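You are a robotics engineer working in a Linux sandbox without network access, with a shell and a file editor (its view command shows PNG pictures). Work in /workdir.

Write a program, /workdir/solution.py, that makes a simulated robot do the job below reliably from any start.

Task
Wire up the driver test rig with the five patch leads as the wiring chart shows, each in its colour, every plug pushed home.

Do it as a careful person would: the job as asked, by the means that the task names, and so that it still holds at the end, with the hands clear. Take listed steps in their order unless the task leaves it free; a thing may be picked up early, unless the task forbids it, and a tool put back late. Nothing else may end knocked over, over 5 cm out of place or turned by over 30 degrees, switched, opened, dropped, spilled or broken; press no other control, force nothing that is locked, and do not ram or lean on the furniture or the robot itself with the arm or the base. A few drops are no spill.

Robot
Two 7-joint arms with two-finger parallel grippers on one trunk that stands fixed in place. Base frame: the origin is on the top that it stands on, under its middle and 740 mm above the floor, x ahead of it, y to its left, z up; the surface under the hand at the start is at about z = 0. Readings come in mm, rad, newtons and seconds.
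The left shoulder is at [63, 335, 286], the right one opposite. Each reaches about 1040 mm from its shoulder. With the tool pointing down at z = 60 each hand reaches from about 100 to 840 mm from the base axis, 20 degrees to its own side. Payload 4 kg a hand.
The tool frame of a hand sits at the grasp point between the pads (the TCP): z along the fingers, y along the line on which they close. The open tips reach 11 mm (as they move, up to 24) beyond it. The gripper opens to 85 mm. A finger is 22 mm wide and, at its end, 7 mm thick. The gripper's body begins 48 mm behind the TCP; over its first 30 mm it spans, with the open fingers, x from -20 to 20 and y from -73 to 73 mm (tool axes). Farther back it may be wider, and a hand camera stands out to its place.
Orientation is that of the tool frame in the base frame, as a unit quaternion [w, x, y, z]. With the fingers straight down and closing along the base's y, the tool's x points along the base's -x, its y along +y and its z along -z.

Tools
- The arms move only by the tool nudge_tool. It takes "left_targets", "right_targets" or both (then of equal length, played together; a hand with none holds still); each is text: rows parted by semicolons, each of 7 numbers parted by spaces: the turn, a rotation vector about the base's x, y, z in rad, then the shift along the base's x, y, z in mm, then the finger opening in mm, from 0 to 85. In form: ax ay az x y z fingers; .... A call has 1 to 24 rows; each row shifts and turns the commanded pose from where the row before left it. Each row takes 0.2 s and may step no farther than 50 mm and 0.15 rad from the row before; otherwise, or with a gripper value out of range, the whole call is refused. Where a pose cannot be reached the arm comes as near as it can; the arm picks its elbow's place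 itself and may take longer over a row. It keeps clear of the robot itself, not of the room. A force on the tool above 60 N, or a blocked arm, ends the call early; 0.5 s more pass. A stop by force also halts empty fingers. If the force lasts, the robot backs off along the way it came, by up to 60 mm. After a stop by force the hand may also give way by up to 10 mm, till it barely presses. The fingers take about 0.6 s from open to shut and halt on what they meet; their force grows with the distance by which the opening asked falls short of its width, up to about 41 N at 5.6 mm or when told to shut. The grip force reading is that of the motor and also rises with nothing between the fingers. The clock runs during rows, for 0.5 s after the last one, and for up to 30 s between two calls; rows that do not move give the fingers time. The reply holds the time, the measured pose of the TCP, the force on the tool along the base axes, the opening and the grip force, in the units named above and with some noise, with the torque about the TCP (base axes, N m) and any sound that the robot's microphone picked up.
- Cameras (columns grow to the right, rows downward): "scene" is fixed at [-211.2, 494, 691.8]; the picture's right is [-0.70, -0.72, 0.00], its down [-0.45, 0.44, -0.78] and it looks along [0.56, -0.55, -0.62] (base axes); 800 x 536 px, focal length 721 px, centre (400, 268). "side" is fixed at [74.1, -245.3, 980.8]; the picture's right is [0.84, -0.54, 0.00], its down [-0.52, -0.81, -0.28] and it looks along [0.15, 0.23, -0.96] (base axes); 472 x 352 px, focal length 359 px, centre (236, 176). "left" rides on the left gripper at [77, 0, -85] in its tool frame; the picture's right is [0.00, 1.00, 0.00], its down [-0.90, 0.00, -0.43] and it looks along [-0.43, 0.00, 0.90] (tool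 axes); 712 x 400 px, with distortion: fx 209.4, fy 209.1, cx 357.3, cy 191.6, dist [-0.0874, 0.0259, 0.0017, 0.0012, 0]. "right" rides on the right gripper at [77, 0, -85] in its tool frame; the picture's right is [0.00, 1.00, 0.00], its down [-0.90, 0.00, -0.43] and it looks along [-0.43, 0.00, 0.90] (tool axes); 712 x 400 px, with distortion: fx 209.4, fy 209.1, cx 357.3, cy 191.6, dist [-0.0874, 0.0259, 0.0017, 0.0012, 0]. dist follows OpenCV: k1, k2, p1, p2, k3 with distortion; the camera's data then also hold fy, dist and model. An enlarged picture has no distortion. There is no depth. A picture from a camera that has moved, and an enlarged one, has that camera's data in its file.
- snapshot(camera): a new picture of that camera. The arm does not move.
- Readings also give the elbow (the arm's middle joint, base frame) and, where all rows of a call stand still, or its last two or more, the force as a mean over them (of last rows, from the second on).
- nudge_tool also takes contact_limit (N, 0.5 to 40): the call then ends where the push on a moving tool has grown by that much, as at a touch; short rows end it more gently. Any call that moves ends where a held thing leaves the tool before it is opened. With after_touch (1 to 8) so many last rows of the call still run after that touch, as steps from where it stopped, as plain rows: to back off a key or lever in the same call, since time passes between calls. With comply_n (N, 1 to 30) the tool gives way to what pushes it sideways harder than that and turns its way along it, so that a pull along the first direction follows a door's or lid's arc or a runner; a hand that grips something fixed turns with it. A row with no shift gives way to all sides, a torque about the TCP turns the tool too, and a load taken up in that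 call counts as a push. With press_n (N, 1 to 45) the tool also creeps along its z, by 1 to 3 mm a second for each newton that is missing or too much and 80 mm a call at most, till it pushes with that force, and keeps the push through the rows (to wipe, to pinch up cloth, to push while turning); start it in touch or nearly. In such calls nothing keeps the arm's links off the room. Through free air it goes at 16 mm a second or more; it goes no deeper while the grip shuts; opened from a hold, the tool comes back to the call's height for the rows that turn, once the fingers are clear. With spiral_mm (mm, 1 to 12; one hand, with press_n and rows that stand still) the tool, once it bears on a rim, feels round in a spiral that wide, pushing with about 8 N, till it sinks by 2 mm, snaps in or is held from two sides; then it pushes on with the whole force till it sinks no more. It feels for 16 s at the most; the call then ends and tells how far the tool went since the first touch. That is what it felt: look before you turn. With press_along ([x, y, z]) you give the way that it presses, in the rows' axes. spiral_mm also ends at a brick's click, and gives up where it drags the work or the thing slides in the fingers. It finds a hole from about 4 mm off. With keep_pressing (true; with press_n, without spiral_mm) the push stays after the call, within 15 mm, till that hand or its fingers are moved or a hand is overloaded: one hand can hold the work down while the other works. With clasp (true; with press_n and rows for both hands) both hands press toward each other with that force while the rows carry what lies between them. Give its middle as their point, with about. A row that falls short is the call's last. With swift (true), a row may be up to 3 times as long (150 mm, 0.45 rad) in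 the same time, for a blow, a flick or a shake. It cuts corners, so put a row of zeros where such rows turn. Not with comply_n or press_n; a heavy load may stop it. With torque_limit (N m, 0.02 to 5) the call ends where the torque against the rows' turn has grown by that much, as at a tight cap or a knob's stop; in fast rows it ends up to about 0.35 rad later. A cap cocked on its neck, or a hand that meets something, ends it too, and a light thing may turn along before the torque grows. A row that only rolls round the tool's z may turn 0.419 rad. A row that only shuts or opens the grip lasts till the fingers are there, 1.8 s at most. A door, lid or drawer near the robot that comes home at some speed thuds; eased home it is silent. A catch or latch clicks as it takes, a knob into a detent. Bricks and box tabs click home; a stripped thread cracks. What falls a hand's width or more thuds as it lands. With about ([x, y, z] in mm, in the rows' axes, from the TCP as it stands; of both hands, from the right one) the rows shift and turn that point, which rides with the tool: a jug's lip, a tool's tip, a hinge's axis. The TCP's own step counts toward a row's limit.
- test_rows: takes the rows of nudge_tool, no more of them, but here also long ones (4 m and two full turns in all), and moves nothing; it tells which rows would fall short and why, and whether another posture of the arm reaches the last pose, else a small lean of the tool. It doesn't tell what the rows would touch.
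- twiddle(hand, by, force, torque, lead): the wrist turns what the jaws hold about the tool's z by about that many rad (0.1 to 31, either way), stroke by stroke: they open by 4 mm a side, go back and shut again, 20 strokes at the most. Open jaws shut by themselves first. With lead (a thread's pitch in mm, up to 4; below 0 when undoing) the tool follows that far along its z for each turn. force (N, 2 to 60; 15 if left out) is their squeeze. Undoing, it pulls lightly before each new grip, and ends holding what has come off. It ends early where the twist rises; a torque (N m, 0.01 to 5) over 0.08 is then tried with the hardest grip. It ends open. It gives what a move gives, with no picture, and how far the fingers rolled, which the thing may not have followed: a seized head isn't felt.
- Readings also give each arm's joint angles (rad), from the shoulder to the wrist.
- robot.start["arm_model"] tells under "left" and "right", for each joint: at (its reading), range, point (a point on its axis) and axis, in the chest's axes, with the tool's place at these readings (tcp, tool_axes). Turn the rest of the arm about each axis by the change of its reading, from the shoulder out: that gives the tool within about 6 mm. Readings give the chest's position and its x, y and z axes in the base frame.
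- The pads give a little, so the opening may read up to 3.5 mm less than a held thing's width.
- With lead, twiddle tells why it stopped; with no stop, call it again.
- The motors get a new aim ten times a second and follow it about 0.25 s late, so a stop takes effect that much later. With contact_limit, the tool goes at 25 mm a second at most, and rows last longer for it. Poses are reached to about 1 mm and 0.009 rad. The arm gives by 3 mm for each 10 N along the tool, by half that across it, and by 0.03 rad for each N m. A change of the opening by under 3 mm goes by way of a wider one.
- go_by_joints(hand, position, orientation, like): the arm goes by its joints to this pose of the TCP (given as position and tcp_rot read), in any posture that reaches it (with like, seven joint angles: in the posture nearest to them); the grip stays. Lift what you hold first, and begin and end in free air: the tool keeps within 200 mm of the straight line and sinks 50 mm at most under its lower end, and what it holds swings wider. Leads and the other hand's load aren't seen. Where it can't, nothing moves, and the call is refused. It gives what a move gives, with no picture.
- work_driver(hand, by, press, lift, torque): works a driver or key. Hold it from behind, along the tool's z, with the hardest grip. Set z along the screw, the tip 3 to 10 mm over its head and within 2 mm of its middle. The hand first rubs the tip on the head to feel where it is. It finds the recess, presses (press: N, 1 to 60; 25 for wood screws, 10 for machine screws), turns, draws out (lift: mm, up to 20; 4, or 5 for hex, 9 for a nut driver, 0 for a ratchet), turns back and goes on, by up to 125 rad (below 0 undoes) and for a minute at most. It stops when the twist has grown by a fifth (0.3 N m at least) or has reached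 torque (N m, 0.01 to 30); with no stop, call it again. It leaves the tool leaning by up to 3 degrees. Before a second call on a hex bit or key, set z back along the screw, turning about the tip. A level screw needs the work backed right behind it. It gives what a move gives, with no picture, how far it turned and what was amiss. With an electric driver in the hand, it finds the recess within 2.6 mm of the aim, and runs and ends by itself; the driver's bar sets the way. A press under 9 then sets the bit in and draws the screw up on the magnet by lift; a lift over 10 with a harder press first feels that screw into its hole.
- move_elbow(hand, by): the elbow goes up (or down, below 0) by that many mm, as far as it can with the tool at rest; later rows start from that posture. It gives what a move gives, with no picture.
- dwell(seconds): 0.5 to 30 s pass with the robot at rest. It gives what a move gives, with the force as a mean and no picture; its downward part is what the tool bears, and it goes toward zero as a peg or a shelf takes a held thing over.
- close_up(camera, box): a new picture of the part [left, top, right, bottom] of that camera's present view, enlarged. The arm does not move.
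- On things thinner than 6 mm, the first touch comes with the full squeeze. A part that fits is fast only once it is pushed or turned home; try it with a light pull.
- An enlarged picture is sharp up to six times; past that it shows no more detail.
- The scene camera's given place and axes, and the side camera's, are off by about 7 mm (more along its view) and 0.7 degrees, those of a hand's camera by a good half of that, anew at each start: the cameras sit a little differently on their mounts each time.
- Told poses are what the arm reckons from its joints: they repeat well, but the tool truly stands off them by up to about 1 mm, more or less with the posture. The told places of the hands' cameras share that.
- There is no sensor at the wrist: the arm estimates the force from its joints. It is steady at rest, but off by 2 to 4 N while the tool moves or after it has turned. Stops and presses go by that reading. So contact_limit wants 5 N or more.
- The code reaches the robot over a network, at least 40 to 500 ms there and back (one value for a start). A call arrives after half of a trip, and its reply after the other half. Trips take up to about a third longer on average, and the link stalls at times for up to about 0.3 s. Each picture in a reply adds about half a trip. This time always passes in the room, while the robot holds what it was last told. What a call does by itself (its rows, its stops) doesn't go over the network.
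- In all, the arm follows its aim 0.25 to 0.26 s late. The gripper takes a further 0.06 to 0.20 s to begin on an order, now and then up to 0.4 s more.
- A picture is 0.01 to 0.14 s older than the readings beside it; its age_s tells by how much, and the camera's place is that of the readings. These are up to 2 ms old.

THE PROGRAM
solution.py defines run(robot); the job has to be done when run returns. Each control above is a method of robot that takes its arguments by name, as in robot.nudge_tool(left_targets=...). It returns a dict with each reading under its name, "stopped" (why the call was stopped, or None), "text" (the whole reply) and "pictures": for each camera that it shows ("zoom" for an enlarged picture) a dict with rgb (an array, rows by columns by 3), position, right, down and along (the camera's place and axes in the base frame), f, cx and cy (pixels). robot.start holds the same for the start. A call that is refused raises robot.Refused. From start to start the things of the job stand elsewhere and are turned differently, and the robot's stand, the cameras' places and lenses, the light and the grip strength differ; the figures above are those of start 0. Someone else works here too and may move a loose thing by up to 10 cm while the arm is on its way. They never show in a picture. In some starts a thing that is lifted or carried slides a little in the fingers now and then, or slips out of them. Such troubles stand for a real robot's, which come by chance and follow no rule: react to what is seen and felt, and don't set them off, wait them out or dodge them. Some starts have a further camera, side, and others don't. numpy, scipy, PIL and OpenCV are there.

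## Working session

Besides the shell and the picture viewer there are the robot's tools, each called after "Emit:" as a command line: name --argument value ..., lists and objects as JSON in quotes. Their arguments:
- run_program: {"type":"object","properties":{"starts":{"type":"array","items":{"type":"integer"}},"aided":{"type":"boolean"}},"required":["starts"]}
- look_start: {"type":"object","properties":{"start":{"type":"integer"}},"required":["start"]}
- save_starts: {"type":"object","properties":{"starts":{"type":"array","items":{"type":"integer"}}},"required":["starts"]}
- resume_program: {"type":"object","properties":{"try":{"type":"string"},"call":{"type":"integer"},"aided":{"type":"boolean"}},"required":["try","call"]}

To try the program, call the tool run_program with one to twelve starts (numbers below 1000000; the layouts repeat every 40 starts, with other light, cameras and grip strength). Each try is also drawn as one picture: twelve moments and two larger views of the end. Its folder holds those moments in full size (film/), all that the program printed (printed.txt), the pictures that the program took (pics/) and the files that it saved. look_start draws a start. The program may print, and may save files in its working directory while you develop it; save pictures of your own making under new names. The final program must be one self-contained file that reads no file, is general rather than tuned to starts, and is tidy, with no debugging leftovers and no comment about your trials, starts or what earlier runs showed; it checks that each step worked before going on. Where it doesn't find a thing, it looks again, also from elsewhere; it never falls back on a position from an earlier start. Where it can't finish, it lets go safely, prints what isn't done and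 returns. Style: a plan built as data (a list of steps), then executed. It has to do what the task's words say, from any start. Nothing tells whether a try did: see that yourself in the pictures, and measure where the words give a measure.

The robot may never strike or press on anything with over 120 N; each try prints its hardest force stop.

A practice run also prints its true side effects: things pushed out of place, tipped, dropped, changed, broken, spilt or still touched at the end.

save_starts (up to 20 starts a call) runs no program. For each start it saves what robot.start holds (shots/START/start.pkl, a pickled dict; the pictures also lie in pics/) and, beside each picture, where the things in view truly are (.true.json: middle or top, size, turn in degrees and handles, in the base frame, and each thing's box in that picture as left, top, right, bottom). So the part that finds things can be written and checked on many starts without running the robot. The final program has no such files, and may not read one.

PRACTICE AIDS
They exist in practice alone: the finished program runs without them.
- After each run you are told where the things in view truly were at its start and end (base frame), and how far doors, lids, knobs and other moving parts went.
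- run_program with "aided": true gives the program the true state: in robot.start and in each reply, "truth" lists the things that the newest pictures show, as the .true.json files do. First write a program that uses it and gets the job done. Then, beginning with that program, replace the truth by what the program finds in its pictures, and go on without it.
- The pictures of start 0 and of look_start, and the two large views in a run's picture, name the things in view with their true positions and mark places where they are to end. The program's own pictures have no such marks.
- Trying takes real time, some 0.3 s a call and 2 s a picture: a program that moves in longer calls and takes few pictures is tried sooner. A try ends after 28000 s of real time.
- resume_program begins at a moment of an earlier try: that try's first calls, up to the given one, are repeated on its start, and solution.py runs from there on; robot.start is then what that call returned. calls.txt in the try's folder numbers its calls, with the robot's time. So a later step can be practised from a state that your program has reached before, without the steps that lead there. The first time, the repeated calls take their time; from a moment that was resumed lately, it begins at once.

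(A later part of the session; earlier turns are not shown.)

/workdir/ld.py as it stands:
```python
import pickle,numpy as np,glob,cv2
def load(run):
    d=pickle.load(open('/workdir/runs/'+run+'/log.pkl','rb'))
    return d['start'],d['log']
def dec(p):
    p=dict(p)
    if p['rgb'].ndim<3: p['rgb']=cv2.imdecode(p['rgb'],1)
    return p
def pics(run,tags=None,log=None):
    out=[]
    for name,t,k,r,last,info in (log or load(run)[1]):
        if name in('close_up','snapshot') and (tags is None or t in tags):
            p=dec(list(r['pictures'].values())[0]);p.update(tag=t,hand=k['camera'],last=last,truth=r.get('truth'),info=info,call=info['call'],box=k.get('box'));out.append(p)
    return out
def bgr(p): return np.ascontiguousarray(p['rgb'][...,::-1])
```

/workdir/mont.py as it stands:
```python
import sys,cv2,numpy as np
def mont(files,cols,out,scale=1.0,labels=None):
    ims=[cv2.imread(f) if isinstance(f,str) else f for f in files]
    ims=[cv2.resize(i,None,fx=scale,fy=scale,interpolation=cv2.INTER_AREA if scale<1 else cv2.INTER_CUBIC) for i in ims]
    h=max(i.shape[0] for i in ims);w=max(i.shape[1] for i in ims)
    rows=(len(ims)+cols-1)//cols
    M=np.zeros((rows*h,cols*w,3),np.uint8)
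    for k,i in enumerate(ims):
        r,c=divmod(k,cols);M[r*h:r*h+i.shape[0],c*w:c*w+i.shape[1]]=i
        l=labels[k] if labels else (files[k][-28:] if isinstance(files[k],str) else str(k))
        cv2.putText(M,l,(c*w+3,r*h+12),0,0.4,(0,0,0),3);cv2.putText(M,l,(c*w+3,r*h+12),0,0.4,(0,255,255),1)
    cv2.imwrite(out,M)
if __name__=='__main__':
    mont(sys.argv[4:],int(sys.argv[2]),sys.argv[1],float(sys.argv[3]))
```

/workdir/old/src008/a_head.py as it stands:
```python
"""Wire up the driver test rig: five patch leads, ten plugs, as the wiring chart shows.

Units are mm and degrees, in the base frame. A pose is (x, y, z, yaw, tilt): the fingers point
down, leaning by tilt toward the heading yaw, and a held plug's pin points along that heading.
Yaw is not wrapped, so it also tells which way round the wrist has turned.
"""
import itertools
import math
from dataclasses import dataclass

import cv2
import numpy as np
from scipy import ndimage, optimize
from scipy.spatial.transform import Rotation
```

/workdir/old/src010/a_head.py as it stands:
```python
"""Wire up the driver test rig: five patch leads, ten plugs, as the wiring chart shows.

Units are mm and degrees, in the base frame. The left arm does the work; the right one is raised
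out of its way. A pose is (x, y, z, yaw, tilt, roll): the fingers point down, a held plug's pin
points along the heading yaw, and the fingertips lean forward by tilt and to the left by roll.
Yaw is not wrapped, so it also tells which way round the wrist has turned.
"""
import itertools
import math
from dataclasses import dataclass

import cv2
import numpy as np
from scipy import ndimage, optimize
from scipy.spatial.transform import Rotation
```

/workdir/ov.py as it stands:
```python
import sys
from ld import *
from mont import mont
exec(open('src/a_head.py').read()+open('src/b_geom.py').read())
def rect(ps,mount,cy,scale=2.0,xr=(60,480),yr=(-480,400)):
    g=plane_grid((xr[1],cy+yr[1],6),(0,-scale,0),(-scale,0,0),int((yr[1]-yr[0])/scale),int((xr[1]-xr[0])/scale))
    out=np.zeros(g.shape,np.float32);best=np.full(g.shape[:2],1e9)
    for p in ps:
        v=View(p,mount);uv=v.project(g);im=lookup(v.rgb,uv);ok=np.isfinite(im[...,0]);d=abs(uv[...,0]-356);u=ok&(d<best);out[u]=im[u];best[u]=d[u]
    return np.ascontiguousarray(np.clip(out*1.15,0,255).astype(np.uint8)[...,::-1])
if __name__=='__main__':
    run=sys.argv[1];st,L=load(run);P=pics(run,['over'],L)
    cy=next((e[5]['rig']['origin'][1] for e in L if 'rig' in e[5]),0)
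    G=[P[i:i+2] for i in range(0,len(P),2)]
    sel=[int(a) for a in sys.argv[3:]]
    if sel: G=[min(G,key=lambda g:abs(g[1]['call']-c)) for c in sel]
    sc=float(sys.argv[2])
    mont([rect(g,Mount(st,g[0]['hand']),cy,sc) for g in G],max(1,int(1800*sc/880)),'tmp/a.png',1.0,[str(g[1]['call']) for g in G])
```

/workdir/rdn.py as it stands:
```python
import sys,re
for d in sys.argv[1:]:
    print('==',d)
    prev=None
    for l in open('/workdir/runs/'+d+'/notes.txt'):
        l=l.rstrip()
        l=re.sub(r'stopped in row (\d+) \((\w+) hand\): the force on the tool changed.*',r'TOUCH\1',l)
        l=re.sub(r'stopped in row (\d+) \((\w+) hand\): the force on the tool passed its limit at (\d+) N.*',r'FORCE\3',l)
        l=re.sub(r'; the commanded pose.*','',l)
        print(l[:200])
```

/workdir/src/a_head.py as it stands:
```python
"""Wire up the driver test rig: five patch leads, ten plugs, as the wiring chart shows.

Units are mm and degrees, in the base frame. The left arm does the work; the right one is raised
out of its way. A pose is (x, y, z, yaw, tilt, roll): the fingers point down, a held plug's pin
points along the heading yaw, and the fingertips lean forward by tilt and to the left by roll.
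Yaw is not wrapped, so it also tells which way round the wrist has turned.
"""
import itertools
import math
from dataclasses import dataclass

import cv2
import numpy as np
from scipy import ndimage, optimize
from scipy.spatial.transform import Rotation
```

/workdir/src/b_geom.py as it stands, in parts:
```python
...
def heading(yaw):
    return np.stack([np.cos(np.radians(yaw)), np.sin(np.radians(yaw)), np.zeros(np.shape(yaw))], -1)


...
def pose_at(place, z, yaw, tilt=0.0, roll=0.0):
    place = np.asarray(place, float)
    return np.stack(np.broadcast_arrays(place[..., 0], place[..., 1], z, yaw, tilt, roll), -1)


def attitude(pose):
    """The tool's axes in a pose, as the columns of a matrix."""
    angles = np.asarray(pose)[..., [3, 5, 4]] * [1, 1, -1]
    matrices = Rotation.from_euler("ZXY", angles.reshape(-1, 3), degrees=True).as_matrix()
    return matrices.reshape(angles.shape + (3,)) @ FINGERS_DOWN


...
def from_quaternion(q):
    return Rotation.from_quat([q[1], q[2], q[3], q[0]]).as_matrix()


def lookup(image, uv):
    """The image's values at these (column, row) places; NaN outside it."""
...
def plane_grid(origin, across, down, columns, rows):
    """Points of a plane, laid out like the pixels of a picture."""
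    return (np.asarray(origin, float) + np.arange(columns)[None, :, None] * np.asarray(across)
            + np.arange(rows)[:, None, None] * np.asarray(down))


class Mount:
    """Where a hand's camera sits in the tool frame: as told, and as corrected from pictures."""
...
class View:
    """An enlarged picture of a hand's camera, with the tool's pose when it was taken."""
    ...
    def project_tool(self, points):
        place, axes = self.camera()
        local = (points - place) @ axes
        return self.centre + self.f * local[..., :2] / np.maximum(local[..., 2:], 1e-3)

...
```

View /workdir/tmp/a.png

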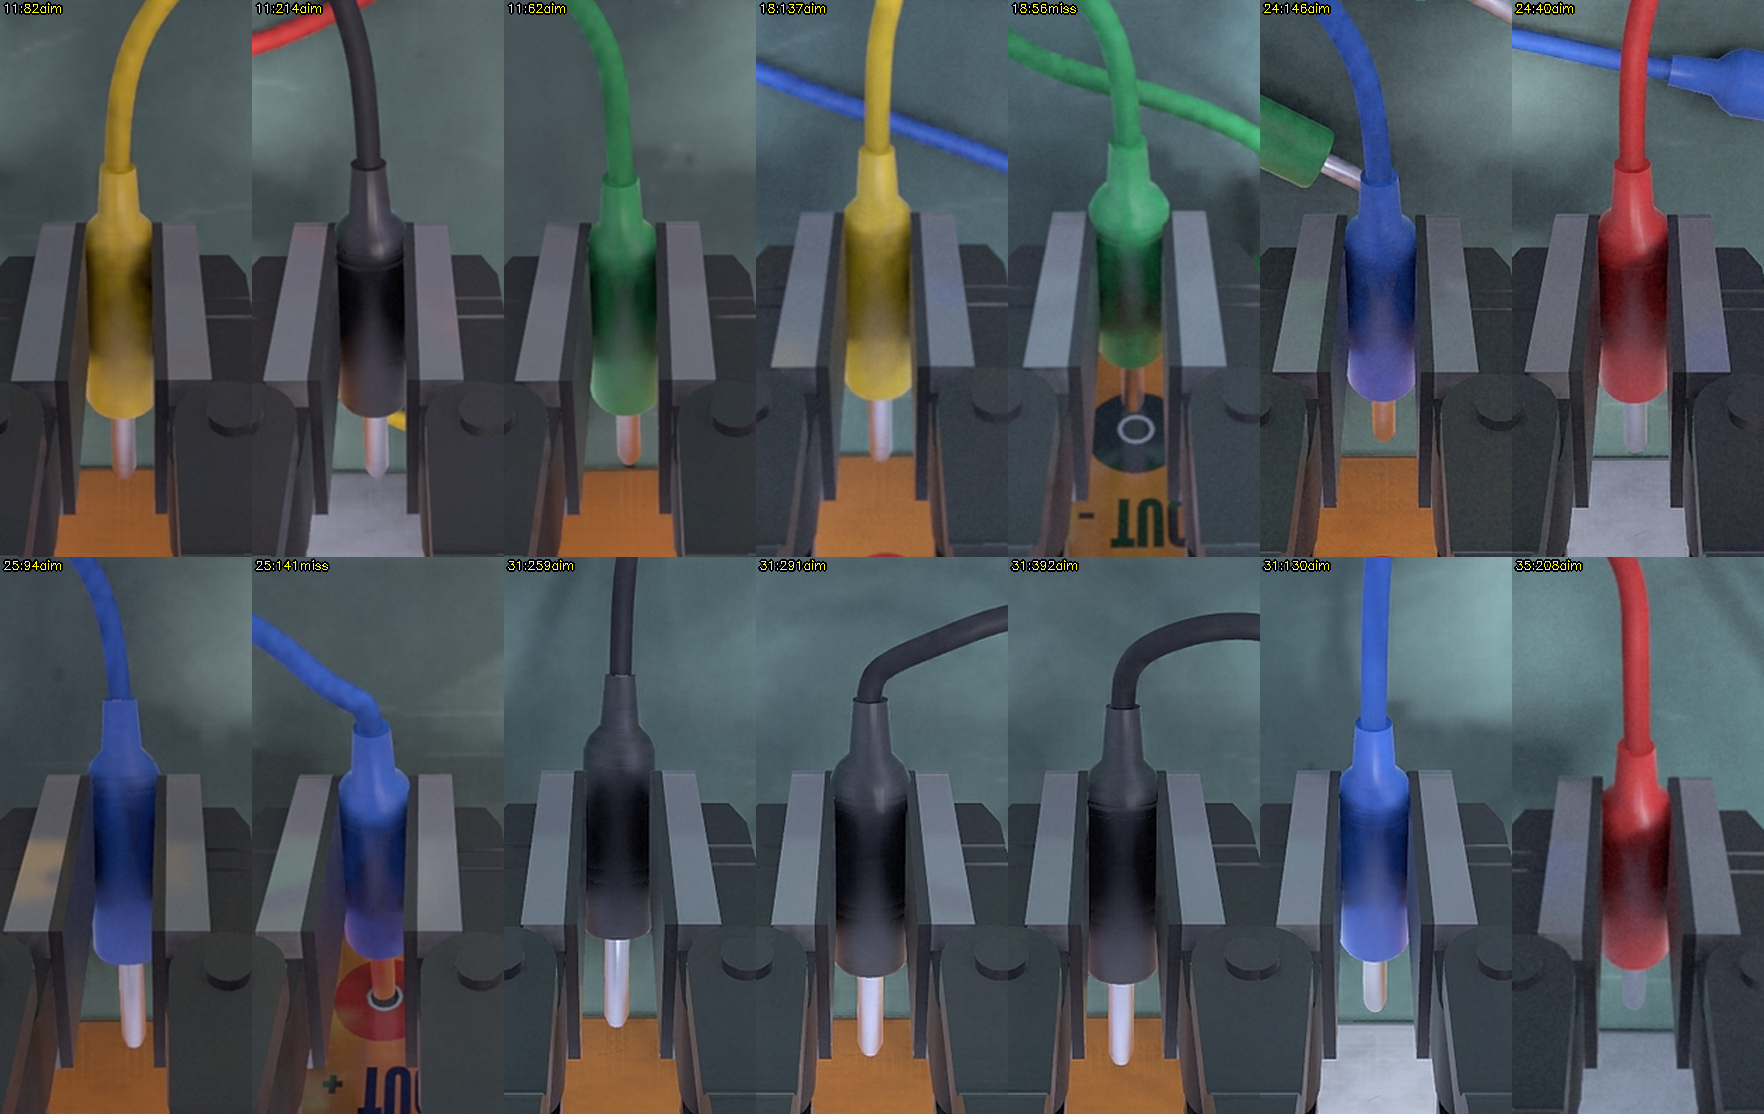

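```bash
cd /workdir && python3 rdn.py 012_start31 | sed -n '/^9[0-9] /,$p' | grep -E "choose|TROUBLE|PULL|grasp|landing|put down|push|grip" | sed -n '1,62p' | cut -c1-150; python3 ov.py 012_start31 2.0 100 120 150 170 200 225 240 252 280 322 345 385
```

```text
96 t159 choose blue [[[ 245.2 -106.1] 60.0 1.39]] 6.34
98 t163 grasp (plug blue [ 246.3 -104.4] 60.0 1.45) cost 3.69 firm True
101 t173 grip [ 243. -110.1 25.8 60. 3. 0. ] 32 gap 22.0
101 t173 TROUBLE the fingers did not close on the plug alone
108 t181 choose blue [[[ 241.2 -104.4] 61.8 1.40]] 8.12
112 t189 grip [ 412.5 -203.4 55.6 0.1 3. 0. ] 26 gap 11.0
112 t189 PULL 8
113 t192 landing None [0.34 [315.3 32.5]] hang [385.3 32.7 400. 0. 3. 0. ]
114 t197 put down [ 334.6 -207.4 27.8 0.1 3. 0. ]
122 t210 choose blue [[[341.8 31.8] 71.8 1.41] [[ 356.8 -215.8] 8.80 1.05]] 0.58
124 t215 grasp (plug blue [342.3 32.4] 72.1 1.50) cost 0.00 firm True
127 t220 grip [339.4 23.3 25.8 72.1 3. 0. ] 24 gap 11.0
127 t220 landing 8 [0.05 [275.5 -87.5]] hang [345.5 -87.4 400. 0. 3. 0. ]
134 t236 push 14 depth 16.6 [-12.2 4.5 3.4] snap False
143 t246 choose blue [[[246.7 -82.4] 102.7 1.41]] 0.72
145 t252 grasp (plug blue [246.7 -81.1] 103.3 1.50) cost 0.83 firm True
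148 t257 grip [248.9 -90.4 25.8 103.3 3. 0. ] 24 gap 11.8
155 t270 push 14 depth 16.3 [-12.9 3. 4.1] snap False
164 t282 choose yellow [[[277.4 78.3] 70.6 1.44] [[237.9 92.9] 70.6 1.41]] 0.28
166 t287 grasp (plug yellow [238.3 93. ] 70.6 1.50) cost 0.03 firm True
169 t292 grip [235.1 84. 25.8 70.6 3. 0. ] 24 gap 11.0
169 t292 landing 4 [0.00 [215.2 72.4]] hang [285.2 72.5 400. 0. -10. 0. ]
176 t308 push 14 depth 16.6 [-10.7 0.6 3.4] snap False
184 t316 choose yellow [[[182.7 56.7] -165.1 1.40]] 0.78
187 t325 grasp (plug yellow [182. 57.5] -164.5 1.49) cost 0.00 firm True
190 t330 grip [191.3 60.1 25.8 195.5 3. 0. ] 24 gap 11.0
198 t347 push 14 depth 17.2 [-14.7 -0.4 7.4] snap False
207 t360 choose black [[[ 200.9 -123.3] 57.6 0.99] [[ 220.4 -111.9] 74.3 0.98]] 1.58
209 t364 TROUBLE the plug is not where it was seen
213 t368 choose black [[[ 220. -113.4] 74.5 1.03] [[ 201.1 -123.1] 58.2 1.00]] 3.16
215 t372 TROUBLE the plug is not where it was seen
219 t376 choose black [[[ 220. -114.] 74.5 1.03] [[ 201.1 -123.3] 58.2 0.99]] 4.64
221 t380 TROUBLE the plug is not where it was seen
225 t384 choose black [[[ 220. -114.4] 74.5 1.00] [[ 201.1 -123.3] 57.6 0.99]] 5.64
227 t389 TROUBLE the plug is not where it was seen
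231 t394 choose black [[[ 220.1 -113.7] 74.9 1.02] [[ 201.1 -123.3] 58.2 0.99]] 7.18
233 t398 TROUBLE the plug is not where it was seen
237 t403 choose black [[[ 220. -113.8] 74.3 1.00] [[ 201.1 -123.1] 58.2 0.95]] 8.66
239 t407 grasp (cable black [ 207. -162.3] 75.0 0.99) cost 0.08 firm False
242 t413 grip [ 206.8 -163.1 25.8 75. 3. 0. ] 20 gap 2.70
242 t413 landing None [-0.00 [275.3 12.5]] hang [345.3 12.6 400. 0. 3. 0. ]
243 t418 put down [ 214.8 -168.3 27.8 45. 3. 0. ]
251 t431 choose black [[[273.4 -39.2] 36.1 1.30] [[ 248. -131.1] 49.4 1.28]] 0.18
253 t434 grasp (plug black [274.2 -38.5] 37.3 1.25) cost 0.03 firm True
256 t440 grip [266.5 -44.3 25.8 37.3 3. 0. ] 24 gap 11.0
256 t440 landing 5 [-0.00 [275.1 132.5]] hang [345.1 132.6 400. 0. -10. 0. ]
268 t461 push 14 depth 17.4 [-9.5 0.3 0.4] None False
269 t462 push 20 depth 20.2 [-15. -0.1 1.9] None False
270 t464 push 27 depth 23.3 [-20.8 2.1 3.9] None False
272 t467 PULL 5
274 t471 put down [334.5 -28.1 27.8 37.3 3. 0. ]
276 t476 TROUBLE the plug did not snap home
283 t484 choose black [[[234.5 108.8] 102.1 1.22] [[361.7 -10.6] 35.1 1.19]] 0.19
285 t488 grasp (plug black [361. -9.] 40.0 1.13) cost 0.00 firm True
288 t493 grip [353.6 -15.2 25.8 40. 3. 0. ] 24 gap 12.2
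288 t493 landing 5 [0.00 [275.1 152.5]] hang [345.1 152.6 400. 0. -10. 0. ]
317 t529 put down [334.6 -28.1 27.8 40. 3. 0. ]
319 t534 TROUBLE the pin missed the socket
326 t542 choose red [[[180.7 267.9] 81.8 1.37] [[139.2 274.1] 82.4 1.37]] 3.59
328 t547 grasp (plug red [182.4 271.4] 80.6 1.29) cost 0.00 firm False
331 t552 grip [179.2 252.4 27.1 80.6 36. 0. ] 24 gap 11.0
331 t552 landing None [1.27 [235.4 -27.6]] hang [305.4 -27.5 400. 0. 3. 0. ]
```

View /workdir/tmp/a.png

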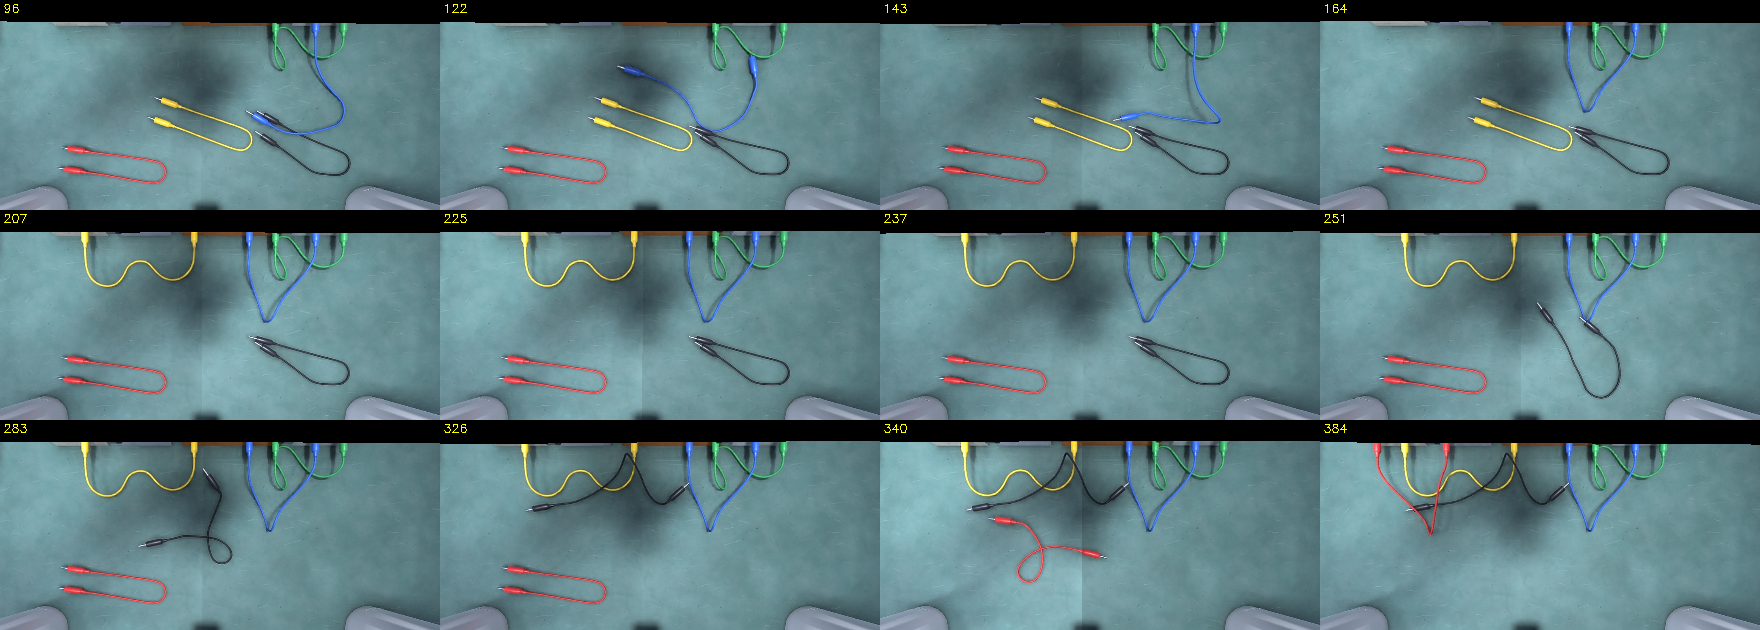

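```bash
cd /workdir && cat > held_data.py <<'E'
import sys,pickle
from ld import *
exec(open('src/a_head.py').read()+open('src/b_geom.py').read())
import os
D=[]
for run in sys.argv[2:]:
    st,L=load(run)
    for p in pics(run,['aim'],L):
        la=p['last'];R=from_quaternion(la['left_tcp_rot']);t=np.array(la['left_position'])
        inf=p['info'];h=inf['hold'];exp=t+R@h['tip']-29.5*heading(inf['rig']['yaw'])
        T=p['truth'];T=T['things'] if isinstance(T,dict) else T
        pl=[x for x in T or [] if 'plug' in x['name']]
        b=min(pl,key=lambda x:np.linalg.norm(np.array(x['centre'])-exp),default=None)
        m=Mount(st,'left');m.shift,m.turn=inf['shift'],inf['turn']
        D.append(dict(run=run,call=p['call'],pic={k:p[k] for k in('rgb','f','cx','cy','right','down','along','position')},mount=vars(m),hold=h,err=None if b is None else np.array(b['centre'])-exp,pitch=None if b is None else b['tilt']-90,colour=b and b['name'].split()[0],stand=inf['rig']['origin'][0]-(t+R@h['tip'])[0]))
pickle.dump(D,open(sys.argv[1],'wb'))
print(len(D))
E
python3 held_data.py tmp/held12.pkl 012_start{1,4,5,9,11,18,23,24,25,26,31,35}
cat > t9.py <<'E'
import pickle
from mont import mont
exec(open('src/a_head.py').read()+open('src/b_geom.py').read())
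D=pickle.load(open('tmp/held12.pkl','rb'))
def mk(d):
    m=Mount.__new__(Mount);m.__dict__.update(d['mount']);return View(d['pic'],m)
ims=[];lab=[]
sel=[d for d in D if abs(d['pitch'])>4][:8]+D[3:123:8]
for d in sel:
    v=mk(d);A=attitude(pose_at(np.zeros(2),0,0,d['hold']['tilt']))
    g=plane_grid(d['hold']['tip']+A.T@[-75,9,0],A.T@[0,-0.125,0],A.T@[0.125,0,0],144,800)
    im=np.nan_to_num(lookup(v.rgb,v.project_tool(g)))[...,::-1]
    im=(255*(im/255)**0.8).astype(np.uint8).copy()
    for u in range(-70,25,10): cv2.line(im,(0,int((u+75)*8)),(8 if u else 25,int((u+75)*8)),(0,255,255),1)
    ims.append(im);lab.append('%s p%d'%(d['err'][[0,2]].round(0),d['pitch']))
mont(ims,12,'tmp/a.png',1.0,lab)
E
python3 t9.py
```

```text
123
```

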